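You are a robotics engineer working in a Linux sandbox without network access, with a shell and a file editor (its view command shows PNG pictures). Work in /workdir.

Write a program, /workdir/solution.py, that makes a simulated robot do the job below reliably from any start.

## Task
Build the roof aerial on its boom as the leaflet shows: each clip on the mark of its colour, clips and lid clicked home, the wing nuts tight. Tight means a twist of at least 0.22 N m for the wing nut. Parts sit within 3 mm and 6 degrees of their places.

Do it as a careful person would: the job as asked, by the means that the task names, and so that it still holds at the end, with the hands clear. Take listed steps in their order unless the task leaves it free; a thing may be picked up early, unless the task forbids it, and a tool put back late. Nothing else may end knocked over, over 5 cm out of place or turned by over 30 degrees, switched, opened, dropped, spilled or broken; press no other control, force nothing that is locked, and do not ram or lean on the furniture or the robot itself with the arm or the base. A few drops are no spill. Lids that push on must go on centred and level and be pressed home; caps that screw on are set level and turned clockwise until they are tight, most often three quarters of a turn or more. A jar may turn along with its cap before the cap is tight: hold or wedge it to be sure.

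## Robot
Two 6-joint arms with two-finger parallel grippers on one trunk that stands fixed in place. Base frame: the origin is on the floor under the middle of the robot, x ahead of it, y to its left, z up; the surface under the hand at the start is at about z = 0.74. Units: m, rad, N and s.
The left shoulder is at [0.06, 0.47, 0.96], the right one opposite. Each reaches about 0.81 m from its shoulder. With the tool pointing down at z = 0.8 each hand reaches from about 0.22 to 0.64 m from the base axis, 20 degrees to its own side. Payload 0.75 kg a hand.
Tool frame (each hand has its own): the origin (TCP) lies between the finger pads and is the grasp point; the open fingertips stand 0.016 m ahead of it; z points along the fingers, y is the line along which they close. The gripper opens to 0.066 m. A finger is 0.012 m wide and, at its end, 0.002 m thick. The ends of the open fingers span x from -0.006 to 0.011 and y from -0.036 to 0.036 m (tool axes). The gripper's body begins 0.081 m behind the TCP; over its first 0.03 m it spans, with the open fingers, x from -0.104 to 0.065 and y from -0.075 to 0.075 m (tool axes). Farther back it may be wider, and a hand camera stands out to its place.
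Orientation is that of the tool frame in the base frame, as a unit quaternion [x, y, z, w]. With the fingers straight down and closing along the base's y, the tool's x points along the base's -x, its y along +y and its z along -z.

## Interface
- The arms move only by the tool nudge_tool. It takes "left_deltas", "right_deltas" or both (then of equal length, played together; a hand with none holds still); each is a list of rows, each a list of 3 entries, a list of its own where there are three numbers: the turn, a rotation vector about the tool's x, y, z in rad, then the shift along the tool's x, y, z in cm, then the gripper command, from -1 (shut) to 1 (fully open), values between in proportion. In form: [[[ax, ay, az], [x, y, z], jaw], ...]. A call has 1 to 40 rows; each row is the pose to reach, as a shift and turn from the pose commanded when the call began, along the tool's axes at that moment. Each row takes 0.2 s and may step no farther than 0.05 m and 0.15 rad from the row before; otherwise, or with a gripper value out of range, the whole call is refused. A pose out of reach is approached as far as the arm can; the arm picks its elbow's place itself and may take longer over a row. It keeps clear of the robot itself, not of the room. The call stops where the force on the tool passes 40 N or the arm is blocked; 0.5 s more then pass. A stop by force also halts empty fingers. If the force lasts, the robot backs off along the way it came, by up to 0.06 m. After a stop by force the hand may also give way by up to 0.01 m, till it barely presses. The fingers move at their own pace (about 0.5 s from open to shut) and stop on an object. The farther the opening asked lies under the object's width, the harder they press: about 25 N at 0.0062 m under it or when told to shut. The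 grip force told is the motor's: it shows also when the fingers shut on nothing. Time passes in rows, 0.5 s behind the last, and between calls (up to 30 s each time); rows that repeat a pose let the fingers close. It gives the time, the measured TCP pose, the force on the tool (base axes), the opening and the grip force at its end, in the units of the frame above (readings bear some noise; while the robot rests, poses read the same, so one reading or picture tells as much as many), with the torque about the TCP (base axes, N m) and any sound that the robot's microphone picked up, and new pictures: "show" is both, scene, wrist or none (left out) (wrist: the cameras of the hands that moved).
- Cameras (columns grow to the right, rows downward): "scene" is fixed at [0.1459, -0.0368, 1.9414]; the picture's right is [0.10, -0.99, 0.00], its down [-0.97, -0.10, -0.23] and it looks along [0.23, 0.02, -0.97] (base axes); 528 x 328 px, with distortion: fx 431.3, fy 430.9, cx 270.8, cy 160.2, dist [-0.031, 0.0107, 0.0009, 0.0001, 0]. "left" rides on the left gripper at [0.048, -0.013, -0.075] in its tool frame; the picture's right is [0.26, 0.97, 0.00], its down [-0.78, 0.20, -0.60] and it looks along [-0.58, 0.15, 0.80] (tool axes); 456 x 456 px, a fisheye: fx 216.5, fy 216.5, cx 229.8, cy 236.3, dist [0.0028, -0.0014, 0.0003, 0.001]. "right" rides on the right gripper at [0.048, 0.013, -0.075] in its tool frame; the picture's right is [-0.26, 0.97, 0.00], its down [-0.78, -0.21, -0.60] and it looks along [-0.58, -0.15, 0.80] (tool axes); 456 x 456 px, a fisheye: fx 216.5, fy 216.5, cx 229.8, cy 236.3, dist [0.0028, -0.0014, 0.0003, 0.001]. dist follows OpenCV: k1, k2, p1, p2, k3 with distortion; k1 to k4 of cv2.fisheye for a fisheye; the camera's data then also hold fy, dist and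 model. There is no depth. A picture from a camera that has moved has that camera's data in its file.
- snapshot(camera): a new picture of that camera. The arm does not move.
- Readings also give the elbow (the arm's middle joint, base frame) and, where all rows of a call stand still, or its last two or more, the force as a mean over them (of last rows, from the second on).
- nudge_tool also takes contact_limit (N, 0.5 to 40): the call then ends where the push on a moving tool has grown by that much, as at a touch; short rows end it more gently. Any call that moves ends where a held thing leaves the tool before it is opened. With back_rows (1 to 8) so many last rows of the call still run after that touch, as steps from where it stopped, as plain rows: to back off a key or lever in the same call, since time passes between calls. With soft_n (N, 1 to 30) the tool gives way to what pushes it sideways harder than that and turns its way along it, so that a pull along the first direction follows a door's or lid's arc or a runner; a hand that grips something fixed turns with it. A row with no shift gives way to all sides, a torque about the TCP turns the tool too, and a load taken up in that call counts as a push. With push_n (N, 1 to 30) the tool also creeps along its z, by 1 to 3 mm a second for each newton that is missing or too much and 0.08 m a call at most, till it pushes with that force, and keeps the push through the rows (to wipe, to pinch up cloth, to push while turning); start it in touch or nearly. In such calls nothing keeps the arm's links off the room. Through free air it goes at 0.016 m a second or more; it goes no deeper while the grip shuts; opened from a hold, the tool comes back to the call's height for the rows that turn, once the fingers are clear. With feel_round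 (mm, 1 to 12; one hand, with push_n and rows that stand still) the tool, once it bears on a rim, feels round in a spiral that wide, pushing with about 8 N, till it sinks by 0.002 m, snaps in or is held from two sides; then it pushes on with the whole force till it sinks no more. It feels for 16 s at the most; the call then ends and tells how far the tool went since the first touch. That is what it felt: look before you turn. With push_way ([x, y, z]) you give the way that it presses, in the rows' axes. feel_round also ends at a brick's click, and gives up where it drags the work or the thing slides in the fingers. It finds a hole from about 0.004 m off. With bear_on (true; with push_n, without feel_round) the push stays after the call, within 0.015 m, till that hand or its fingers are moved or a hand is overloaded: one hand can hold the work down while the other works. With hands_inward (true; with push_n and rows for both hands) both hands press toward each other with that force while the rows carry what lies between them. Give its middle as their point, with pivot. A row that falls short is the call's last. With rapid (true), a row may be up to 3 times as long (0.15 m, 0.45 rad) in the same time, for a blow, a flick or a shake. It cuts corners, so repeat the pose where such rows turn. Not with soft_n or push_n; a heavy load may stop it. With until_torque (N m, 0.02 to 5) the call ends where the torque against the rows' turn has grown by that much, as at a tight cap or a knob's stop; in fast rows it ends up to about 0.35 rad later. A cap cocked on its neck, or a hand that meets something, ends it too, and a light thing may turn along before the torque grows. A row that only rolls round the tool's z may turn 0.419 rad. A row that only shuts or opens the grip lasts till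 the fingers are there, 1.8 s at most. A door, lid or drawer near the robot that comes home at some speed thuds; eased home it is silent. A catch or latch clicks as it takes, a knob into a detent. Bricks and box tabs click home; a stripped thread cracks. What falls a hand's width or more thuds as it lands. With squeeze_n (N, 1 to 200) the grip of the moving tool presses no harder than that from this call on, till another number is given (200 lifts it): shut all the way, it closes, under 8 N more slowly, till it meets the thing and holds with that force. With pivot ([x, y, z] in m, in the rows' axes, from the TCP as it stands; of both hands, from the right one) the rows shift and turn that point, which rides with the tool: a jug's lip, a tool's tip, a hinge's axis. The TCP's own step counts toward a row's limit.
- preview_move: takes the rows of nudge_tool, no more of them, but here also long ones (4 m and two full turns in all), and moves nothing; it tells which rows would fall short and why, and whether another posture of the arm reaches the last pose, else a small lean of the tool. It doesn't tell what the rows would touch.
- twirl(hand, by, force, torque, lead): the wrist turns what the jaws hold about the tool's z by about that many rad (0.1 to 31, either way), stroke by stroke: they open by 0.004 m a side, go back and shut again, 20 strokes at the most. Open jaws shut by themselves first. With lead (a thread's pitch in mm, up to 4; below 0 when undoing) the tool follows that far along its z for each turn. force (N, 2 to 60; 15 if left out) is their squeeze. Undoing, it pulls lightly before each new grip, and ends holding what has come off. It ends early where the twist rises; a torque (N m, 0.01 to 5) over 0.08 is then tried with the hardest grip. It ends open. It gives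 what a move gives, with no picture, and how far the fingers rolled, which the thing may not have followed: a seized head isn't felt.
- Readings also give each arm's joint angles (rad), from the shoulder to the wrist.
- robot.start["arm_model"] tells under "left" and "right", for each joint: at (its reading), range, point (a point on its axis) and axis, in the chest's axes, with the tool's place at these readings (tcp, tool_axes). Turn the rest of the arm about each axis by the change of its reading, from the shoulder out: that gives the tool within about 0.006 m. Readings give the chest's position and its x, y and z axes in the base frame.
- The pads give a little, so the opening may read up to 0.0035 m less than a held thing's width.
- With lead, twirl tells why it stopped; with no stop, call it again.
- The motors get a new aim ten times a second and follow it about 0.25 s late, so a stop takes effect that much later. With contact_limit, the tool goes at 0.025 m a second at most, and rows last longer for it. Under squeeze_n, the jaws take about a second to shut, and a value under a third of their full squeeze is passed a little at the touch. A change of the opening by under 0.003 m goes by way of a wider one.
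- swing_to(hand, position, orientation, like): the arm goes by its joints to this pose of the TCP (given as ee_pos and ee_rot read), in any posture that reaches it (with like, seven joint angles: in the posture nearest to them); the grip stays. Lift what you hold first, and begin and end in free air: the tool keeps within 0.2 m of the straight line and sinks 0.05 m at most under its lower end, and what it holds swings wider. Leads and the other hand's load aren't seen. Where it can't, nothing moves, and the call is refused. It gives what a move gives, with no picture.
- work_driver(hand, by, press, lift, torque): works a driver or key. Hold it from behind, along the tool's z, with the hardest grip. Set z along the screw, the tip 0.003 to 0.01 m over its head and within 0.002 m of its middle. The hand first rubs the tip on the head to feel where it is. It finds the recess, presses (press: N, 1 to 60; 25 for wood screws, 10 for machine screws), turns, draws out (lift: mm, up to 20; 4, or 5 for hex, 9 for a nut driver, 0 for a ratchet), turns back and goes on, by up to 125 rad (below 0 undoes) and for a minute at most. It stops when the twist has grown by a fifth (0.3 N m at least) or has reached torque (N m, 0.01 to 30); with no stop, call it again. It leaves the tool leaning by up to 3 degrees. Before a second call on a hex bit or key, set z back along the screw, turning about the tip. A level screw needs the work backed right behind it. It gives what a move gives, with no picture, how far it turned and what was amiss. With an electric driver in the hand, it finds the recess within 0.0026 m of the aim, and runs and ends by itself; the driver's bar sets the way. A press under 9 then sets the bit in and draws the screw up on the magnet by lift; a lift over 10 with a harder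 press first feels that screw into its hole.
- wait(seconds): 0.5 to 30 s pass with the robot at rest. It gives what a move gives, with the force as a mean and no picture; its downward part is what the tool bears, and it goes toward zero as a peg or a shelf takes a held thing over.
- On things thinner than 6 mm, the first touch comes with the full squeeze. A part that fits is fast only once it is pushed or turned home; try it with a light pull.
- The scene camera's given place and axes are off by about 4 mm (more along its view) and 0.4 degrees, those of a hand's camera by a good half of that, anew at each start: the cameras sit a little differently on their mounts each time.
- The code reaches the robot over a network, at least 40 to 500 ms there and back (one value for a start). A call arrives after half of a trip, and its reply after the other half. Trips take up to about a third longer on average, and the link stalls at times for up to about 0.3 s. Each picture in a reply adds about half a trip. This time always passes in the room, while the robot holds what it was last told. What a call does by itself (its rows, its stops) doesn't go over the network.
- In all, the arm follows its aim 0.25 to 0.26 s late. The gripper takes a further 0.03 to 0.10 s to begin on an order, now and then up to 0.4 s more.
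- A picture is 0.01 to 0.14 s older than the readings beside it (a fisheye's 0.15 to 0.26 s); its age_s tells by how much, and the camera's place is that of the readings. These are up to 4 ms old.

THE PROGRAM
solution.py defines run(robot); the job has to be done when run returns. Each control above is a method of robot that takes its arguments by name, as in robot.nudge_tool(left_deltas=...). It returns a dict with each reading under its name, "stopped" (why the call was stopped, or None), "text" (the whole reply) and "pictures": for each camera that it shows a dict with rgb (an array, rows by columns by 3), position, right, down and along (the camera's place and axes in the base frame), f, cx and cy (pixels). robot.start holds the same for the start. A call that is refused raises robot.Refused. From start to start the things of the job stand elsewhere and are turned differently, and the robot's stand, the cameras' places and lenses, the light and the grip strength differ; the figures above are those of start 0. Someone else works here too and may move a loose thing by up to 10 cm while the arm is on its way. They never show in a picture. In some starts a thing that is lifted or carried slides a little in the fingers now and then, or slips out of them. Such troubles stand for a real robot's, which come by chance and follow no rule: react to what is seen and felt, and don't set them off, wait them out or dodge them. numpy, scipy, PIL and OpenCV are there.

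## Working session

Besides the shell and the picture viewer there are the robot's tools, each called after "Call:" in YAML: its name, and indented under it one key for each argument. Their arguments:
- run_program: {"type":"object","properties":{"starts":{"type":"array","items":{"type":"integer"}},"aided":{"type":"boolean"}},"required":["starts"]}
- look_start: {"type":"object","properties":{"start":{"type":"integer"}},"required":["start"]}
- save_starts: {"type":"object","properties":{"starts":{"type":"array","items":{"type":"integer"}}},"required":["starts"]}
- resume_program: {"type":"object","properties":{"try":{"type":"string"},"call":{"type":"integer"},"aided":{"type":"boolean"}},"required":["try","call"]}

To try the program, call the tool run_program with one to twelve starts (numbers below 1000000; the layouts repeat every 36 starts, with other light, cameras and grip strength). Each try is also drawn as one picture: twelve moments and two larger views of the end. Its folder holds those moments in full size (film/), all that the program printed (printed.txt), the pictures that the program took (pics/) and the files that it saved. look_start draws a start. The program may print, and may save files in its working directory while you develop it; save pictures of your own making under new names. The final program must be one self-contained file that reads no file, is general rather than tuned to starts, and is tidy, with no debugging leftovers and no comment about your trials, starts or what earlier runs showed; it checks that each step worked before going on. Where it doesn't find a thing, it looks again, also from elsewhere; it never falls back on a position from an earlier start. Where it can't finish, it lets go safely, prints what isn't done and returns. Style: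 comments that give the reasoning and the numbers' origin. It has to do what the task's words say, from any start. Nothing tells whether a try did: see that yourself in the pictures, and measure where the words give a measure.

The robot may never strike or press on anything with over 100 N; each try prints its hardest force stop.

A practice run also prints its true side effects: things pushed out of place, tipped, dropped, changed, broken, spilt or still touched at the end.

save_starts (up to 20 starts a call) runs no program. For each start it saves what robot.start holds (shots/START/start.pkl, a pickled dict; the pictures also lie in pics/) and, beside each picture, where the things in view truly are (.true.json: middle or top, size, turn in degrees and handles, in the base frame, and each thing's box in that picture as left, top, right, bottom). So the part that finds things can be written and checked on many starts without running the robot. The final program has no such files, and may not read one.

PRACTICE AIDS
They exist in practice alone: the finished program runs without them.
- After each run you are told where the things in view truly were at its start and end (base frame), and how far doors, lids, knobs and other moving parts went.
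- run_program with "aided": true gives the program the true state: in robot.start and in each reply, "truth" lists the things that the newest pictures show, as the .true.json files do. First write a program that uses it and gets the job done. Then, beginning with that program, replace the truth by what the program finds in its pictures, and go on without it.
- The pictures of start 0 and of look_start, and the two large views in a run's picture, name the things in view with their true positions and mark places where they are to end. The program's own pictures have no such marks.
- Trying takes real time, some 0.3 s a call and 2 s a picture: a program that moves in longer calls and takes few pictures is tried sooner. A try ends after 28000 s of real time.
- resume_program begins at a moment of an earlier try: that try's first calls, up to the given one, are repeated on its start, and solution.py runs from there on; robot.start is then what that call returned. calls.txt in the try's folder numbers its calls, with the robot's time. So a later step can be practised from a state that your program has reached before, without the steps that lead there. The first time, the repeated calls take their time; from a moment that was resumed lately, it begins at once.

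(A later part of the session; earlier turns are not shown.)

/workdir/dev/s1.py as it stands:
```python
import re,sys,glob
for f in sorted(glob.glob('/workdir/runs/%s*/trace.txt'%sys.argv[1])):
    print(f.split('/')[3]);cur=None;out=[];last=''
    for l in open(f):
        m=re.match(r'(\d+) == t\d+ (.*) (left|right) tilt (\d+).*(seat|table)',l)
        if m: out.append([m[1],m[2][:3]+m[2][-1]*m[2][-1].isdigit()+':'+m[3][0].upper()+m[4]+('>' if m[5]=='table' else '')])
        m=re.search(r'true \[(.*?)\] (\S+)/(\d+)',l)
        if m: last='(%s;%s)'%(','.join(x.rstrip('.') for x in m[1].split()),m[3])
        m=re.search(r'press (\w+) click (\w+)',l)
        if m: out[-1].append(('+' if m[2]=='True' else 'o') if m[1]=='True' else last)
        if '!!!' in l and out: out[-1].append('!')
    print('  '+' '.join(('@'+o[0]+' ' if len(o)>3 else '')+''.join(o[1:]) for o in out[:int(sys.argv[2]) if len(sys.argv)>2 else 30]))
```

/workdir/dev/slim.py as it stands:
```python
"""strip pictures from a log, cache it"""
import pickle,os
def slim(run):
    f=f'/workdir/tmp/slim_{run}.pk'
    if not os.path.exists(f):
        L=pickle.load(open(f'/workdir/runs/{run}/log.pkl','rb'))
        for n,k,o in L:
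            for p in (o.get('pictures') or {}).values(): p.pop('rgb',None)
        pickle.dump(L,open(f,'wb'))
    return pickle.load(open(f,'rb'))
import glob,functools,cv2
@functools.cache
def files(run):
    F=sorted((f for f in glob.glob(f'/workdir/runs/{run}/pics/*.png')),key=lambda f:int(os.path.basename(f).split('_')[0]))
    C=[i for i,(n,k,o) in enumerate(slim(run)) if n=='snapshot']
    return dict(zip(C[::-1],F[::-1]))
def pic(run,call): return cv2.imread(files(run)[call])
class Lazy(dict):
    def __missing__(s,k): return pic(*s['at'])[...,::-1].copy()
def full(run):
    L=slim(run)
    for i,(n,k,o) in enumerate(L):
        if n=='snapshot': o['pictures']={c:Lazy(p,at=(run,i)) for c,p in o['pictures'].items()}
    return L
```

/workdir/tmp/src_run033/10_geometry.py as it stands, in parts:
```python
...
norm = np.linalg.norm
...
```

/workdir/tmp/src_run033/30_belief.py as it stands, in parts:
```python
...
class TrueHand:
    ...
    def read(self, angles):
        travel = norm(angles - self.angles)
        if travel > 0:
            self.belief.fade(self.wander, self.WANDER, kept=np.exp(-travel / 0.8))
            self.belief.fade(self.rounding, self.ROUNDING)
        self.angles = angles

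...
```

Call:
run_program:
  starts: [65,67,68,70,71,83,89]
  aided: true

```text
start 65: the program ran to its end; ended at 1967 s after 978 calls; force stops 0; side effects: none; picture: runs/034_start65/film.png
truly, at the start (base frame, m): flat reflector middle [0.605, 0.237, 0.75], turned 2.0 degrees; mast saddle middle [0.392, 0.552, 0.748], turned 71.0 degrees; mast strap middle [0.604, 0.546, 0.747], turned 139.0 degrees; red director middle [0.434, -0.408, 0.753], turned 177.0 degrees; orange director middle [0.337, -0.363, 0.753], turned 1.0 degrees; yellow director middle [0.726, -0.311, 0.753], turned 6.0 degrees; green director middle [0.372, -0.111, 0.753], turned 157.0 degrees; blue director middle [0.601, -0.4, 0.753], turned 1.0 degrees; purple director middle [0.502, -0.384, 0.753], turned 8.0 degrees; white director middle [0.592, -0.086, 0.753], turned -136.0 degrees; folded dipole middle [0.485, 0.455, 0.758], turned -90.0 degrees; dipole lid middle [0.387, 0.255, 0.752], turned 49.0 degrees; wing nut middle [0.323, 0.195, 0.751], turned -71.0 degrees; wing nut middle [0.318, 0.436, 0.751], turned -118.0 degrees; wing nut middle [0.454, 0.582, 0.751], turned -78.0 degrees; aerial boom middle [0.485, 0.06, 0.792], turned -90.0 degrees
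truly, at the end (base frame, m): flat reflector middle [0.485, 0.181, 0.786], turned 90.0 degrees; mast saddle middle [0.485, 0.282, 0.796], turned -90.0 degrees; mast strap middle [0.485, 0.282, 0.811], turned -90.0 degrees; red director middle [0.485, 0.06, 0.79], turned -90.0 degrees; orange director middle [0.485, 0.016, 0.79], turned 91.0 degrees; yellow director middle [0.485, -0.028, 0.79], turned -90.0 degrees; green director middle [0.485, -0.072, 0.79], turned 90.0 degrees; blue director middle [0.485, -0.116, 0.79], turned -90.0 degrees; purple director middle [0.485, -0.16, 0.79], turned -90.0 degrees; white director middle [0.485, -0.204, 0.79], turned -90.0 degrees; folded dipole middle [0.485, 0.12, 0.794], turned -90.0 degrees; dipole lid middle [0.485, 0.12, 0.819], turned -90.0 degrees; wing nut middle [0.485, 0.324, 0.818], turned -66.0 degrees; wing nut middle [0.485, 0.182, 0.808], turned 140.0 degrees; wing nut middle [0.485, 0.24, 0.818], turned 144.0 degrees; address label middle [0.449, 0.695, 0.815], turned -90.0 degrees
calls 979 pics 126 cpu 248 wall 1930 MB 541

start 67: the program ran to its end; ended at 1734 s after 1063 calls; force stops 0; side effects: none; picture: runs/034_start67/film.png
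truly, at the start (base frame, m): flat reflector middle [0.399, 0.289, 0.75], turned 1.0 degrees; mast saddle middle [0.439, 0.601, 0.748], turned 70.0 degrees; mast strap middle [0.57, 0.312, 0.747], turned -121.0 degrees; red director middle [0.472, -0.348, 0.753], turned 0.0 degrees; orange director middle [0.375, -0.081, 0.753], turned 22.0 degrees; yellow director middle [0.678, -0.299, 0.753], turned -72.0 degrees; green director middle [0.391, -0.389, 0.753], turned 4.0 degrees; blue director middle [0.666, -0.161, 0.753], turned 105.0 degrees; purple director middle [0.433, -0.312, 0.753], turned 3.0 degrees; white director middle [0.562, -0.335, 0.753], turned -4.0 degrees; folded dipole middle [0.498, 0.493, 0.758], turned -91.0 degrees; dipole lid middle [0.552, 0.011, 0.752], turned 70.0 degrees; wing nut middle [0.341, 0.045, 0.751], turned -55.0 degrees; wing nut middle [0.415, 0.067, 0.751], turned -159.0 degrees; wing nut middle [0.596, 0.214, 0.751], turned -81.0 degrees; aerial boom middle [0.485, 0.11, 0.792], turned -90.0 degrees
truly, at the end (base frame, m): flat reflector middle [0.485, 0.232, 0.786], turned 90.0 degrees; mast saddle middle [0.485, 0.333, 0.796], turned -90.0 degrees; mast strap middle [0.484, 0.333, 0.811], turned 90.0 degrees; red director middle [0.485, 0.11, 0.79], turned 89.0 degrees; orange director middle [0.485, 0.066, 0.79], turned 90.0 degrees; yellow director middle [0.485, 0.022, 0.79], turned -90.0 degrees; green director middle [0.485, -0.022, 0.79], turned 90.0 degrees; blue director middle [0.485, -0.066, 0.79], turned 90.0 degrees; purple director middle [0.485, -0.11, 0.79], turned -90.0 degrees; white director middle [0.485, -0.154, 0.79], turned -90.0 degrees; folded dipole middle [0.485, 0.17, 0.794], turned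 -90.0 degrees; dipole lid middle [0.485, 0.17, 0.819], turned -90.0 degrees; wing nut middle [0.485, 0.29, 0.818], turned -39.0 degrees; wing nut middle [0.485, 0.232, 0.808], turned -94.0 degrees; wing nut middle [0.485, 0.374, 0.818], turned 144.0 degrees; address label middle [0.449, 0.745, 0.815], turned -90.0 degrees
Trying the lid again: it has moved.
Trying the dipole again: it is not where it was.
calls 1064 pics 142 cpu 349 wall 1990 MB 599

start 68: the program ran to its end; ended at 1656 s after 1033 calls; force stops 0; side effects: none; picture: runs/034_start68/film.png
truly, at the start (base frame, m): flat reflector middle [0.524, 0.34, 0.75], turned -95.0 degrees; mast saddle middle [0.436, 0.238, 0.748], turned 56.0 degrees; mast strap middle [0.526, 0.46, 0.747], turned 174.0 degrees; red director middle [0.533, -0.405, 0.753], turned -147.0 degrees; orange director middle [0.399, -0.458, 0.753], turned 146.0 degrees; yellow director middle [0.753, -0.292, 0.753], turned 168.0 degrees; green director middle [0.452, -0.075, 0.753], turned -127.0 degrees; blue director middle [0.661, -0.464, 0.753], turned 35.0 degrees; purple director middle [0.457, -0.232, 0.753], turned 44.0 degrees; white director middle [0.634, -0.257, 0.753], turned 55.0 degrees; folded dipole middle [0.592, 0.404, 0.758], turned -91.0 degrees; dipole lid middle [0.63, 0.072, 0.752], turned 160.0 degrees; wing nut middle [0.436, 0.114, 0.751], turned 116.0 degrees; wing nut middle [0.431, 0.009, 0.751], turned -26.0 degrees; wing nut middle [0.38, 0.399, 0.751], turned 168.0 degrees; aerial boom middle [0.535, 0.01, 0.792], turned -90.0 degrees
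truly, at the end (base frame, m): flat reflector middle [0.535, 0.132, 0.786], turned -90.0 degrees; mast saddle middle [0.536, 0.233, 0.796], turned -90.0 degrees; mast strap middle [0.536, 0.233, 0.811], turned 90.0 degrees; red director middle [0.535, 0.01, 0.79], turned 90.0 degrees; orange director middle [0.535, -0.034, 0.79], turned -90.0 degrees; yellow director middle [0.535, -0.078, 0.79], turned 90.0 degrees; green director middle [0.535, -0.122, 0.79], turned 90.0 degrees; blue director middle [0.535, -0.166, 0.79], turned 90.0 degrees; purple director middle [0.535, -0.21, 0.79], turned 90.0 degrees; white director middle [0.535, -0.254, 0.79], turned 91.0 degrees; folded dipole middle [0.535, 0.07, 0.794], turned 90.0 degrees; dipole lid middle [0.535, 0.07, 0.819], turned -90.0 degrees; wing nut middle [0.535, 0.132, 0.808], turned 144.0 degrees; wing nut middle [0.535, 0.274, 0.818], turned -37.0 degrees; wing nut middle [0.535, 0.19, 0.818], turned 142.0 degrees; address label middle [0.499, 0.645, 0.815], turned -90.0 degrees
truly, parts that move: brown mailer right inner wall turns from 90 (shut) to 0 (open) degrees: 0 at the start, 0 to 0 on the way, 0 at the end
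Trying the yellow director again: it has moved.
Trying the blue director again: it is not where it was.
Trying the wing nut 3 again: it has moved.
calls 1034 pics 133 cpu 300 wall 1823 MB 565

start 70: the program ran to its end; ended at 1881 s after 1191 calls; force stops 0; side effects: none; picture: runs/034_start70/film.png
truly, at the start (base frame, m): flat reflector middle [0.627, 0.354, 0.75], turned -108.0 degrees; mast saddle middle [0.394, 0.551, 0.748], turned 178.0 degrees; mast strap middle [0.547, 0.546, 0.747], turned 5.0 degrees; red director middle [0.438, -0.35, 0.753], turned 0.0 degrees; orange director middle [0.339, -0.338, 0.753], turned -12.0 degrees; green director middle [0.314, -0.098, 0.753], turned -23.0 degrees; blue director middle [0.67, -0.455, 0.753], turned -175.0 degrees; purple director middle [0.482, -0.331, 0.753], turned -5.0 degrees; white director middle [0.544, -0.2, 0.753], turned -79.0 degrees; folded dipole middle [0.425, 0.474, 0.758], turned -96.0 degrees; dipole lid middle [0.535, 0.121, 0.752], turned -66.0 degrees; wing nut middle [0.501, 0.236, 0.751], turned 93.0 degrees; wing nut middle [0.325, 0.265, 0.751], turned -132.0 degrees; wing nut middle [0.317, 0.324, 0.751], turned 144.0 degrees; aerial boom middle [0.435, 0.06, 0.792], turned -90.0 degrees; leaflet middle [0.697, 0.064, 0.882], turned -93.0 degrees
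truly, at the end (base frame, m): flat reflector middle [0.435, 0.182, 0.786], turned -90.0 degrees; mast saddle middle [0.436, 0.282, 0.796], turned 90.0 degrees; mast strap middle [0.436, 0.283, 0.811], turned -90.0 degrees; red director middle [0.435, 0.06, 0.79], turned 90.0 degrees; orange director middle [0.435, 0.016, 0.79], turned 90.0 degrees; yellow director middle [0.435, -0.028, 0.79], turned 90.0 degrees; green director middle [0.435, -0.072, 0.79], turned -90.0 degrees; blue director middle [0.435, -0.116, 0.79], turned 90.0 degrees; purple director middle [0.435, -0.16, 0.79], turned -90.0 degrees; white director middle [0.435, -0.204, 0.79], turned -90.0 degrees; folded dipole middle [0.435, 0.12, 0.794], turned 90.0 degrees; wing nut middle [0.435, 0.324, 0.818], turned 144.0 degrees; address label middle [0.399, 0.695, 0.815], turned -90.0 degrees; label feeder middle [0.436, 0.695, 0.777], turned -90.0 degrees
Trying the dipole again: it slipped out of the fingers.
Trying the wing nut 3 again: it has slid in the fingers.
calls 1192 pics 169 cpu 318 wall 1990 MB 609

start 71: the program ran to its end; ended at 2362 s after 1123 calls; force stops 0; side effects: none; picture: runs/034_start71/film.png
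truly, at the start (base frame, m): flat reflector middle [0.466, 0.396, 0.75], turned -92.0 degrees; mast saddle middle [0.357, 0.552, 0.748], turned 87.0 degrees; mast strap middle [0.62, 0.547, 0.747], turned 83.0 degrees; red director middle [0.385, -0.141, 0.753], turned 22.0 degrees; orange director middle [0.399, -0.366, 0.753], turned 2.0 degrees; yellow director middle [0.648, -0.205, 0.753], turned -90.0 degrees; green director middle [0.559, -0.281, 0.753], turned -93.0 degrees; blue director middle [0.757, -0.332, 0.753], turned 177.0 degrees; purple director middle [0.353, -0.32, 0.753], turned 6.0 degrees; white director middle [0.527, -0.376, 0.753], turned -26.0 degrees; folded dipole middle [0.485, 0.455, 0.758], turned -90.0 degrees; dipole lid middle [0.391, 0.193, 0.752], turned -111.0 degrees; wing nut middle [0.472, 0.575, 0.751], turned -116.0 degrees; wing nut middle [0.407, 0.272, 0.751], turned 110.0 degrees; wing nut middle [0.6, 0.316, 0.751], turned 27.0 degrees; aerial boom middle [0.485, 0.06, 0.792], turned -90.0 degrees
truly, at the end (base frame, m): flat reflector middle [0.484, 0.181, 0.786], turned -90.0 degrees; mast saddle middle [0.484, 0.282, 0.796], turned -90.0 degrees; mast strap middle [0.484, 0.282, 0.811], turned -90.0 degrees; red director middle [0.485, 0.06, 0.79], turned 89.0 degrees; orange director middle [0.485, 0.016, 0.79], turned 90.0 degrees; yellow director middle [0.485, -0.028, 0.79], turned -91.0 degrees; green director middle [0.485, -0.072, 0.79], turned -90.0 degrees; blue director middle [0.485, -0.116, 0.79], turned 90.0 degrees; purple director middle [0.485, -0.16, 0.79], turned -90.0 degrees; white director middle [0.485, -0.204, 0.79], turned -90.0 degrees; folded dipole middle [0.485, 0.12, 0.794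], turned -90.0 degrees; dipole lid middle [0.485, 0.12, 0.819], turned -90.0 degrees; wing nut middle [0.485, 0.324, 0.818], turned -38.0 degrees; address label middle [0.449, 0.695, 0.815], turned -90.0 degrees; label feeder middle [0.486, 0.695, 0.777], turned -90.0 degrees
Trying the yellow director again: it slipped out of the fingers.
Trying the blue director again: it slipped out of the fingers.
Trying the wing nut 3 again: it has moved.
calls 1124 pics 162 cpu 318 wall 2224 MB 603

start 83: the program ran to its end; ended at 1635 s after 977 calls; force stops 0; side effects: none; picture: runs/034_start83/film.png
truly, at the start (base frame, m): flat reflector middle [0.546, 0.439, 0.75], turned 90.0 degrees; mast saddle middle [0.374, 0.606, 0.748], turned 112.0 degrees; mast strap middle [0.487, 0.606, 0.747], turned 85.0 degrees; red director middle [0.574, -0.243, 0.753], turned 104.0 degrees; orange director middle [0.438, -0.084, 0.753], turned 80.0 degrees; yellow director middle [0.604, -0.085, 0.753], turned -156.0 degrees; green director middle [0.387, -0.228, 0.753], turned 3.0 degrees; blue director middle [0.745, -0.31, 0.753], turned 81.0 degrees; purple director middle [0.314, -0.242, 0.753], turned -11.0 degrees; white director middle [0.41, -0.402, 0.753], turned -142.0 degrees; folded dipole middle [0.434, 0.496, 0.758], turned -86.0 degrees; dipole lid middle [0.574, 0.154, 0.752], turned 116.0 degrees; wing nut middle [0.416, 0.22, 0.751], turned 121.0 degrees; wing nut middle [0.35, 0.364, 0.751], turned 55.0 degrees; wing nut middle [0.606, 0.375, 0.751], turned -45.0 degrees; aerial boom middle [0.485, 0.11, 0.792], turned -90.0 degrees
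truly, at the end (base frame, m): flat reflector middle [0.485, 0.233, 0.786], turned 90.0 degrees; mast saddle middle [0.486, 0.332, 0.796], turned 90.0 degrees; mast strap middle [0.485, 0.332, 0.811], turned -90.0 degrees; red director middle [0.485, 0.11, 0.79], turned -90.0 degrees; orange director middle [0.485, 0.066, 0.79], turned -90.0 degrees; yellow director middle [0.485, 0.022, 0.79], turned -90.0 degrees; green director middle [0.485, -0.022, 0.79], turned -90.0 degrees; blue director middle [0.485, -0.066, 0.79], turned 89.0 degrees; purple director middle [0.485, -0.11, 0.79], turned -90.0 degrees; white director middle [0.485, -0.154, 0.79], turned -90.0 degrees; folded dipole middle [0.485, 0.17, 0.794], turned -90.0 degrees; dipole lid middle [0.485, 0.17, 0.819], turned 90.0 degrees; wing nut middle [0.485, 0.29, 0.818], turned 144.0 degrees; wing nut middle [0.485, 0.232, 0.808], turned -34.0 degrees; wing nut middle [0.485, 0.374, 0.818], turned -41.0 degrees; address label middle [0.449, 0.745, 0.815], turned -90.0 degrees
calls 978 pics 127 cpu 246 wall 1752 MB 546

start 89: the program ran to its end; ended at 1816 s after 1041 calls; force stops 0; side effects: none; picture: runs/034_start89/film.png
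truly, at the start (base frame, m): flat reflector middle [0.443, 0.292, 0.75], turned -87.0 degrees; mast saddle middle [0.364, 0.516, 0.748], turned -23.0 degrees; mast strap middle [0.616, 0.59, 0.747], turned -110.0 degrees; red director middle [0.418, -0.446, 0.753], turned 33.0 degrees; orange director middle [0.414, -0.08, 0.753], turned -150.0 degrees; yellow director middle [0.678, -0.3, 0.753], turned 170.0 degrees; green director middle [0.329, -0.238, 0.753], turned -8.0 degrees; blue director middle [0.559, -0.226, 0.753], turned 69.0 degrees; purple director middle [0.386, -0.252, 0.753], turned 170.0 degrees; white director middle [0.586, -0.095, 0.753], turned -143.0 degrees; folded dipole middle [0.528, 0.401, 0.758], turned -95.0 degrees; dipole lid middle [0.617, 0.08, 0.752], turned 166.0 degrees; wing nut middle [0.332, 0.124, 0.751], turned 152.0 degrees; wing nut middle [0.399, 0.158, 0.751], turned -37.0 degrees; wing nut middle [0.543, 0.107, 0.751], turned -155.0 degrees; aerial boom middle [0.485, 0.06, 0.792], turned -90.0 degrees
truly, at the end (base frame, m): flat reflector middle [0.485, 0.183, 0.786], turned 90.0 degrees; mast saddle middle [0.485, 0.283, 0.796], turned -90.0 degrees; mast strap middle [0.485, 0.283, 0.811], turned 90.0 degrees; red director middle [0.485, 0.06, 0.79], turned -89.0 degrees; orange director middle [0.485, 0.016, 0.79], turned -89.0 degrees; yellow director middle [0.485, -0.028, 0.79], turned 90.0 degrees; green director middle [0.485, -0.072, 0.79], turned 90.0 degrees; blue director middle [0.485, -0.116, 0.79], turned 90.0 degrees; purple director middle [0.485, -0.16, 0.79], turned 91.0 degrees; white director middle [0.485, -0.204, 0.79], turned 89.0 degrees; folded dipole middle [0.485, 0.12, 0.794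], turned -90.0 degrees; dipole lid middle [0.485, 0.12, 0.819], turned 90.0 degrees; wing nut middle [0.485, 0.24, 0.818], turned 83.0 degrees; wing nut middle [0.485, 0.182, 0.808], turned -96.0 degrees; wing nut middle [0.485, 0.324, 0.818], turned 144.0 degrees; address label middle [0.449, 0.695, 0.815], turned -90.0 degrees
Trying the yellow director again: it is not where it was.
calls 1042 pics 136 cpu 277 wall 1853 MB 545
```

```bash
cd /workdir; python3 dev/s1.py 034 40 | cut -c1-330; for s in 65 67 68 70 71 83 89; do f=runs/034_start$s/trace.txt; echo $s snaps $(grep -c "snap" $f) pops $(grep -c " pop" $f) thumbs $(grep -c thumb $f) regripfail $(grep -c '!!! regrip' $f) other: $(grep '  \* ' $f | grep -v snap | cut -d' ' -f5-12 | sort | uniq -c | tr '\n' ';' | cut -c1-200); grep tight $f | cut -c1-80; done
```

```text
034_start65
  red:R0> red:L10+ ora:R30+ yel:R30> yel:R20+ gre:R10+ blu:R0+ pur:R0+ whi:R41> whi:R0+ dip:L0+ lid:L0+ @364 sad:L0(0,219,83;2)o win3:L0> ref:L10o str:L0o @490 win1:L0(2,119,76;2)o win2:L0o win3:L0o
034_start67
  red:R0> red:L0+ blu:R30+ pur:R0+ whi:R0+ win1:L20> ora:L20+ lid:L40>! lid:L40> yel:R30+ gre:R20+ dip:L0! @351 dip:L0(-1,58,59;1)+ lid:L0+ sad:L0o win3:L10> ref:L0o str:L0o win1:L0o @719 win2:L0(1,178,86;1)o @898 win3:L0(2,263,86;1)o
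034_start68
  ora:R20+ red:R40+ gre:R20+ yel:R31>! yel:R36> yel:R20+ blu:R10! blu:R0+ pur:R0+ whi:R20+ lid:L40> dip:L10+ lid:L20+ @380 sad:L0(-1,222,64;5)o win1:L10> ref:L10o str:L0o win1:L0o win2:L0o win3:R30>! win3:L20> win3:L0o
034_start70
  red:R0> red:L0+ ora:R20+ yel:R0+ @169 gre:R0(0,-135,54;0)+ blu:R10> blu:R0+ pur:R0+ whi:R10+ lid:L0> dip:L0! dip:L100> dip:L10> dip:L0+ lid:L0+ sad:L0o ref:L10o str:L10o win1:L0o win2:L0o @960 win3:L0(3,264,86;2)(2,263,86;3)! win3:L0o
034_start71
  red:L30+ ora:R30+ yel:R14>! yel:R22> yel:R20+ gre:R10+ blu:R40>! blu:R116> blu:R62> blu:R0+ pur:R0+ whi:R0+ dip:L0+ lid:L0+ sad:L0o ref:L0o str:L0o win1:L0o @780 win2:L0(1,180,85;2)o win3:L0! win3:L0o
034_start83
  red:R0> red:L0+ ora:R0> ora:L10+ yel:R20> yel:L20+ gre:R20+ blu:R40+ pur:R0+ whi:R0+ lid:L20> dip:L0+ lid:L0+ sad:L0o win2:L10> ref:L0o str:L0o win1:L0o win2:L0o win3:L0o
034_start89
  red:R0> red:L10+ ora:L20+ yel:R30! yel:R10+ gre:R0+ blu:R0+ pur:R0+ whi:R22> whi:R0+ lid:L30> win1:L0> win3:L10> dip:L0+ lid:L0+ win1:L0> ref:L0o @456 sad:L0(1,220,83;0)o str:L0o win1:L0o win2:L0o win3:L0o
65 snaps 9 pops 0 thumbs 0 regripfail 0 other: 1 None stopped in row 6 (left hand): the; 2 None stopped in row 7 (left hand): the;
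654   tight [0.02, 0.02, 0.15, 0.33, 0.41, 0.51, 0.57, 0.2]
808   tight [0.0, 0.14, 0.29, 0.32, 0.37, 0.47, 0.53, 0.16]
972   tight [0.04, 0.07, 0.24, 0.34, 0.37, 0.47, 0.58, 0.16]
67 snaps 9 pops 0 thumbs 0 regripfail 0 other: 1 None stopped in row 7 (left hand): the; 2 None stopped in row 8 (left hand): the;
714   tight [0.09, 0.04, 0.15, 0.34, 0.43, 0.51, 0.65, 0.2]
893   tight [0.12, 0.24, 0.28, 0.38, 0.44, 0.51, 0.6, 0.22]
1057   tight [0.02, 0.13, 0.22, 0.28, 0.43, 0.5, 0.56, 0.22]
68 snaps 9 pops 0 thumbs 0 regripfail 0 other: 2 None stopped in row 6 (left hand): the; 1 None stopped in row 7 (left hand): the;
691   tight [-0.01, 0.07, 0.22, 0.26, 0.39, 0.48, 0.53, 0.22]
852   tight [0.12, 0.19, 0.34, 0.33, 0.41, 0.48, 0.63, 0.26]
1027   tight [0.01, 0.08, 0.24, 0.31, 0.38, 0.43, 0.55, 0.18]
70 snaps 9 pops 0 thumbs 0 regripfail 0 other: 1 None stopped in row 1 (left hand): the; 1 None stopped in row 12 (left hand): the; 2 None stopped in row 7 (left hand): the;
779   tight [-0.05, 0.15, 0.36, 0.45, 0.49, 0.51, 0.61, 0.44]
955   tight [0.02, -0.04, -0.03, 0.11, 0.31, 0.45, 0.55, 0.27]
1185   tight [0.0, -0.02, 0.13, 0.38, 0.39, 0.51, 0.56, 0.26]
71 snaps 9 pops 0 thumbs 0 regripfail 0 other: 2 None stopped in row 1 (right hand): the; 1 None stopped in row 13 (left hand): the; 1 None stopped in row 6 (left hand): the; 1 None stopped in row 7 (left hand): the;
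775   tight [0.02, -0.03, 0.13, 0.3, 0.35, 0.48, 0.54, 0.2]
950   tight [0.16, 0.12, 0.03, -0.07, 0.15, 0.52, 0.6, 0.26]
1117   tight [-0.02, 0.07, 0.29, 0.35, 0.37, 0.44, 0.54, 0.26]
83 snaps 9 pops 0 thumbs 0 regripfail 0 other: 1 None stopped in row 6 (left hand): the; 1 None stopped in row 7 (left hand): the; 1 None stopped in row 8 (left hand): the;
685   tight [0.01, 0.02, 0.17, 0.27, 0.4, 0.45, 0.59, 0.17]
824   tight [0.01, 0.04, 0.22, 0.42, 0.43, 0.52, 0.61, 0.32]
971   tight [-0.01, 0.16, 0.27, 0.35, 0.49, 0.51, 0.6, 0.25]
89 snaps 9 pops 0 thumbs 0 regripfail 0 other: 1 None stopped in row 7 (left hand): the; 2 None stopped in row 8 (left hand): the;
705   tight [0.01, 0.08, 0.3, 0.46, 0.43, 0.5, 0.53, 0.24]
885   tight [-0.02, 0.05, 0.11, 0.27, 0.35, 0.52, 0.63, 0.19]
1035   tight [0.09, 0.06, 0.04, 0.16, 0.39, 0.47, 0.54, 0.17]
```

View /workdir/runs/034_start70/film.png

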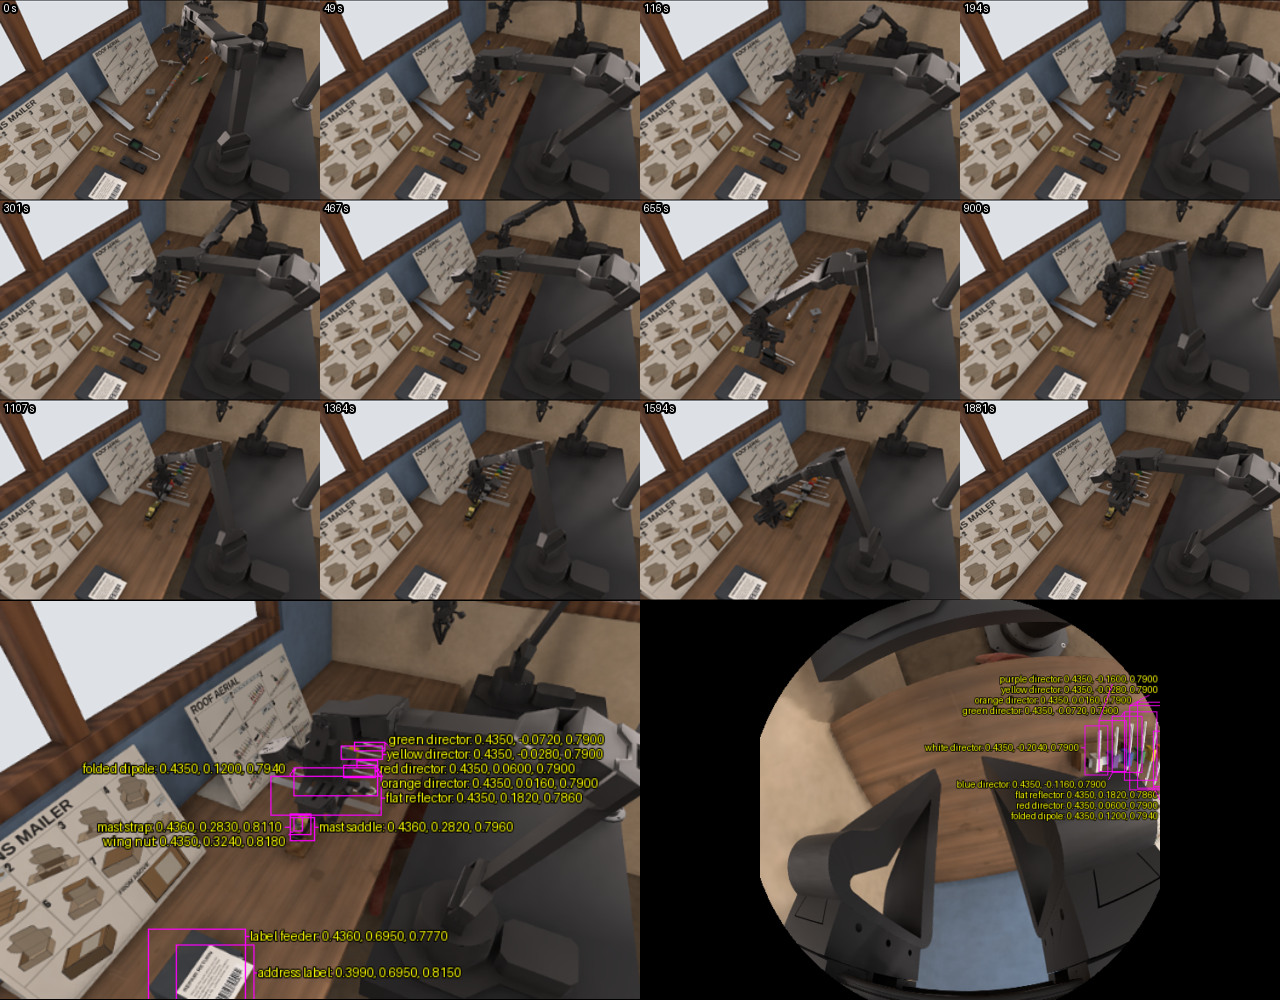

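```bash
cd /workdir && cat > dev/s4.py <<'E'
import sys,glob,re
import numpy as np
np.set_printoptions(precision=2,suppress=True)
rows=[]
for run in sys.argv[1:]:
  for f in sorted(glob.glob(f'runs/{run}_*/trace.txt')):
    L=open(f).read().split('\n'); cur=None; rub=None; looks=[]
    for i,l in enumerate(L):
        if ' == ' in l: cur=re.search(r'wing nut (\d)',l); rub=None
        if not cur: continue
        if ' rub ' in l: rub=re.search(r'\[([^\]]*)\]',l)[1]
        t=re.search(r'held.*true \[([^\]]*)\] \S+ err \[([^\]]*)\]',l)
        if t: looks.append((np.array(t[1].split(),float),np.array(t[2].split(),float)))
        if ' press ' in l:
            (h,e),(tr,e2)=looks[-2:]
            sy=min((122,180,264),key=lambda y:abs(y-tr[1])); s=np.array([0,sy,68 if sy==122 else 78])
            rows.append((sy,h-s,e,tr-s,rub,f[5:16],l.split()[0],'True' in l.split('click')[0])); rub=None
for sy in (122,180,264):
    R=[r for r in rows if r[0]==sy]
    print(sy,len(R),'miss',sum(r[3][2]>6.5 for r in R),'hover',np.mean([r[1] for r in R],0),np.std([r[1] for r in R],0),'err',np.mean([r[2] for r in R],0),np.std([r[2] for r in R],0))
for r in rows:
    if r[4] or r[3][2]>6.5 or not r[7]: print(r[5],r[6],r[0],'hover',r[1],'err',r[2],'rub',r[4],'end',r[3],r[7])
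E
python3 dev/s4.py 030 031 034
```

```text
122 22 miss 2 hover [-0.18 -0.73 12.27] [0.72 0.54 1.14] err [ 0.1   0.7  -0.11] [0.57 0.48 0.61]
180 22 miss 3 hover [-0.05 -0.09 12.55] [0.82 0.6  1.5 ] err [0.09 0.04 0.01] [0.64 0.43 0.89]
264 25 miss 6 hover [ 0.08  0.12 12.48] [0.89 0.65 1.45] err [ 0.05 -0.1   0.34] [0.64 0.56 0.88]
030_start75 890 264 hover [ 0.  0. 13.] err [0.3 0.5 0.9] rub -3.8  1.4 end [-1.  0.  6.] True
030_start79 630 180 hover [-1.  0. 13.] err [0.8 0.2 0.1] rub -0.7 -0.8 end [0. 0. 6.] True
030_start79 794 264 hover [ 0. -1. 12.] err [-0.   0.5  0.8] rub -1.4  1.4 end [ 2. -3.  8.] False
030_start81 521 122 hover [ 0. -1. 11.] err [-0.   0.9  0.3] rub -2.1  2.  end [0. 0. 6.] True
031_start86 574 122 hover [-1.  0. 13.] err [ 0.9  0.2 -0.3] rub -2.3  1.6 end [ 1. -2.  8.] False
031_start86 832 180 hover [ 1.  1. 13.] err [-0.8 -0.5 -1.2] rub None end [2. 0. 8.] True
031_start97 568 122 hover [-1. -1. 13.] err [0.3 1.1 0.1] rub -2.3  2.7 end [0. 0. 6.] True
031_start97 923 264 hover [ 1.  0. 11.] err [-0.6 -0.2  0.7] rub -2.8 -0.5 end [4. 1. 8.] False
031_start97 974 264 hover [ 1.  0. 11.] err [-0.  -0.1  1.5] rub -4.   0.4 end [0. 0. 6.] True
031_start98 507 122 hover [ 0. -1. 11.] err [-0.1  0.3  0.4] rub -1.4  2.3 end [0. 0. 6.] True
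031_start98 697 180 hover [ 1.  0. 13.] err [-0.6  0.1 -0.1] rub -2.3  2.3 end [0. 0. 6.] True
031_start98 871 264 hover [2. 0. 9.] err [-1.1  0.1  2.4] rub -2.1  0.4 end [2. 0. 8.] False
031_start98 883 264 hover [ 0.  0. 13.] err [-0.4 -0.   1.2] rub -0.5  1.2 end [0. 0. 6.] True
034_start65 513 122 hover [ 0. -1. 12.] err [-0.6  1.4  0.6] rub -1.5  1.1 end [ 2. -3.  8.] False
034_start67 575 122 hover [ 0. -1. 10.] err [0.  0.5 0.5] rub -2.1  1.5 end [0. 0. 6.] True
034_start67 747 180 hover [ 1. -1. 10.] err [-0.1  0.5  2.2] rub -2.6  1.7 end [ 1. -2.  8.] False
034_start67 762 180 hover [ 1. -1. 11.] err [-0.8  0.5  2. ] rub -0.8  0.2 end [0. 0. 6.] True
034_start67 934 264 hover [ 0.  0. 11.] err [-0.4 -0.7 -0.4] rub -3.1  1.5 end [ 2. -1.  8.] False
034_start67 945 264 hover [ 0.  1. 16.] err [-0.2 -0.6 -0.8] rub -3.   0.6 end [0. 0. 6.] True
034_start68 721 180 hover [ 0. -1. 12.] err [-0.3  0.6  0.8] rub -1.2 -0.3 end [1. 0. 6.] True
034_start70 809 180 hover [-1.  1. 10.] err [ 1.  -0.7  1.1] rub -1.4  1.7 end [-1.  0.  6.] True
034_start70 991 264 hover [ 2.  1. 13.] err [-1.3 -0.8 -0.4] rub -2.6  0.3 end [3. 0. 8.] False
034_start70 1005 264 hover [ 1.  0. 12.] err [-1.  -0.2  2. ] rub -3.2  0.5 end [ 2. -1.  8.] False
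034_start71 807 180 hover [ 1.  0. 14.] err [-0.9 -0.4 -0.4] rub -1.7  1.1 end [1. 0. 7.] False
034_start71 990 264 hover [ 0.  1. 13.] err [ 0.5 -0.7  0.2] rub -3.2  0.7 end [-1.  0.  6.] True
034_start89 563 122 hover [ 0. -1. 11.] err [-0.1  0.7 -0.1] rub -1.9  1.4 end [0. 0. 6.] True
```

```bash
cd /workdir && cat > dev/s5.py <<'E'
import sys,glob,re
sys.path[:0]=['/workdir/dev']
import numpy as np
from slim import slim
np.set_printoptions(precision=1,suppress=True,linewidth=200)
for run in sys.argv[1:]:
  for f in sorted(glob.glob(f'runs/{run}_*/trace.txt')):
    L=open(f).read().split('\n'); cur=None; looks=[]; G=slim(f.split('/')[1]); rub=0
    for i,l in enumerate(L):
        if ' == ' in l: cur=re.search(r'wing nut (\d)',l)
        if not cur: continue
        if 'held' in l: looks.append(int(l.split()[0]))
        if ' rub ' in l: rub=int(l.split()[0])
        if ' press ' in l:
            a,b=looks[-2:]; o=G[a-1][2]; p0=np.array(o['left_ee_pos']); r=p0[:2]-(.06,.47); r/=np.linalg.norm(r); q0=np.delete(o['left_joint angles'],2)
            out=[]
            for c in range(a+1,(rub if rub>a else b-2)+1):
                d=np.array(G[c][2]['left_ee_pos'])-p0; q=(np.delete(G[c][2]['left_joint angles'],2)-q0)*1e3
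                out.append('%4.1f,%4.1f(%d,%d,%d)'%(d[:2]@r*1e3,d[2]*1e3,q[1],q[2],q[4]))
            print(f[14:16],b,'RUB' if rub>a else '   ',' '.join(out))
E
python3 dev/s5.py 031 034 | sort -k3,3 | cut -c1-130
```

```text
99 1022      0.1,-3.6(5,4,-10)  0.5,-7.1(12,4,-18)  1.0,-7.4(12,4,-20)  1.8,-8.2(12,10,-34)
93 516      0.1,-3.9(7,4,-9) -0.6,-6.4(9,9,-16)  0.1,-6.7(9,9,-21)
65 680      0.1,-4.2(7,2,-7)  0.2,-7.8(14,4,-16)  0.6,-8.0(14,6,-20)  0.8,-7.8(14,6,-23)
93 670      0.1,-4.6(7,4,-12)  0.1,-6.1(9,4,-16)  0.8,-6.6(9,6,-22)
83 568      0.1,-4.6(9,2,-8)  0.2,-7.0(13,2,-14)  0.4,-7.2(13,4,-14)  0.7,-7.8(13,7,-22)
65 840      0.3,-3.1(5,2,-8)  1.3,-6.6(14,4,-19)  1.3,-9.7(19,4,-26)  1.7,-10.0(19,6,-29)
70 648      0.3,-3.3(6,2,-7)  0.8,-6.9(13,4,-16)  1.6,-7.0(13,4,-21)  1.9,-7.9(13,6,-28)
86 633      0.4,-1.1(0,6,-9)  0.5,-4.1(0,14,-21)  0.7,-4.7(3,12,-21)
95 704      0.4,-2.1(3,-1,-5) -0.3,-4.9(10,-1,-3) -0.1,-5.0(10,-1,-5)
91 514      0.4,-3.2(4,4,-12) -0.7,-6.8(9,6,-16) -0.5,-7.3(9,10,-18) -0.5,-8.1(9,14,-26)
86 832      0.5,-1.8(4,0,-6)  0.8,-4.8(6,6,-14)  1.4,-5.3(7,6,-20)
91 834      0.5,-2.9(1,10,-20)  0.1,-6.6(8,12,-30)  0.6,-6.7(8,14,-34)
99 687      0.5,-4.3(7,0,-8)  0.3,-7.0(12,4,-16)  0.6,-7.2(12,4,-18)  0.8,-7.5(10,6,-20)
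91 658      0.7,-3.7(9,0,-8)  1.3,-7.4(16,0,-18)  1.7,-7.5(16,0,-18)  2.5,-8.1(16,4,-28)
95 1118      0.7,-4.3(7,2,-11)  1.2,-6.7(12,3,-19)  1.8,-6.8(12,5,-23)
68 908      0.8,-3.7(7,0,-9)  0.6,-5.9(8,6,-16)  1.0,-6.3(8,6,-19)
89 912      1.0,-2.3(3,4,-16)  0.2,-6.8(10,10,-27)  0.8,-6.9(10,10,-31)  2.1,-7.1(10,12,-38)
93 825      1.3,-1.6(4,2,-13)  1.3,-5.9(14,4,-20)  1.6,-6.1(14,4,-21)  3.4,-6.1(14,4,-31)
99 873      1.3,-2.5(3,1,-12)  0.8,-6.5(10,1,-14)  0.9,-6.6(10,3,-16)
71 822     -0.0,-3.3(7,0,-5)  1.6,-6.0(12,2,-14)  1.0,-10.8(19,7,-26)  1.3,-11.0(19,7,-30)
71 636     -0.1,-4.9(9,2,-7)  0.3,-7.5(14,2,-16)  0.4,-7.6(14,4,-18)  1.2,-7.7(14,4,-21)
89 736     -0.2,-2.6(4,0,-4)  0.8,-5.5(11,0,-12)  1.2,-7.9(14,2,-18)  1.5,-8.0(13,6,-28)
83 855     -0.2,-3.0(5,3,-9) -0.2,-7.2(14,7,-17)  0.2,-7.4(14,7,-20)  0.6,-8.0(14,10,-28)
83 708     -0.3,-2.5(6,0,-4)  0.1,-6.6(14,2,-12)  0.1,-7.7(14,3,-18)  1.4,-8.1(14,5,-26)
97 734     -0.4,-1.5(2,0,-2)  0.4,-4.9(9,2,-10)  0.8,-5.3(9,4,-16)
65 523     -0.5,-2.9(7,0,-2)  0.4,-6.2(13,0,-10)  0.4,-7.5(15,0,-12)  0.7,-7.7(13,2,-16)
70 1061     -0.6,-4.7(10,2,-7)  0.1,-6.5(16,2,-14)  0.9,-6.8(16,4,-21)  1.7,-8.9(19,7,-35)
95 870     -1.0,-5.1(6,9,-14) -1.1,-9.0(9,16,-28) -0.8,-9.1(9,16,-30) -0.2,-9.1(9,17,-34)
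68 554     -1.2,-6.9(3,19,-19) -1.0,-7.1(3,19,-21) -0.9,-7.2(1,21,-25)
65 513 RUB  1.9,-1.9(5,0,-14)  2.5,-4.2(8,2,-19)  2.9,-4.2(8,2,-22)
67 575 RUB  1.5,-1.3(3,-2,-8)  2.3,-2.6(7,-2,-12)
67 747 RUB  0.3,-2.6(5,0,-4)  1.7,-2.6(5,0,-14)
67 762 RUB -1.2,-5.4(9,2,-6) -0.7,-5.6(9,2,-9) -0.1,-5.9(9,2,-14)
67 934 RUB  2.0,-0.1(0,0,-10)  2.7,-3.0(7,2,-18)  3.7,-3.1(7,2,-23)
67 945 RUB  1.9,-2.2(5,0,-12)  2.6,-6.3(14,2,-23)  2.5,-8.0(15,4,-31)  2.9,-8.1(15,4,-32)
68 721 RUB -0.4,-2.6(2,7,-6)  0.8,-4.4(6,7,-14)  0.3,-7.1(9,8,-18)  0.5,-7.2(9,8,-20)
70 1005 RUB  1.2,-0.9(2,1,-10)  1.7,-3.9(8,3,-18)  3.0,-4.2(8,3,-25)
70 809 RUB  1.3, 0.0(0,0,-8)  1.7,-1.9(6,0,-13)
70 991 RUB  1.8,-1.0(2,0,-9)  1.5,-4.7(9,4,-23)  2.0,-5.2(9,7,-30)
71 807 RUB -0.2,-5.3(10,-1,-4)  1.2,-6.3(11,0,-12)  1.8,-6.4(11,0,-16)
71 990 RUB  2.3,-0.3(0,2,-15)  2.3,-2.6(3,4,-22)  2.5,-5.7(7,7,-31)
86 574 RUB  0.8,-3.7(7,-2,-6)  1.8,-4.8(9,-2,-12)  2.4,-4.7(10,-3,-16)
89 563 RUB  1.5,-0.1(-1,0,-8)  1.9,-2.5(2,5,-19)  2.3,-3.4(2,7,-24)
97 568 RUB  2.7, 0.8(-2,0,-12)  2.9,-1.3(3,0,-16)  3.3,-4.8(7,5,-30)  3.9,-5.3(7,7,-34)
97 923 RUB  0.7,-2.7(6,2,-7)  1.4,-3.0(7,2,-12)  2.3,-3.6(7,5,-22)
97 974 RUB  0.8,-2.4(3,2,-10)  1.4,-3.5(5,4,-15)  2.4,-4.3(7,4,-28)
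98 507 RUB  0.1,-2.5(4,0,-6)  1.6,-3.1(5,0,-14)
98 697 RUB  1.8, 0.2(0,0,-10)  2.1,-3.4(7,0,-18)  2.1,-5.2(7,4,-26)
98 871 RUB  0.5,-0.4(0,4,-10)  1.1,-0.9(0,4,-15)
98 883 RUB  0.4,-0.7(-2,4,-13)  0.4,-3.8(5,6,-18)  1.1,-4.9(7,6,-23)
```

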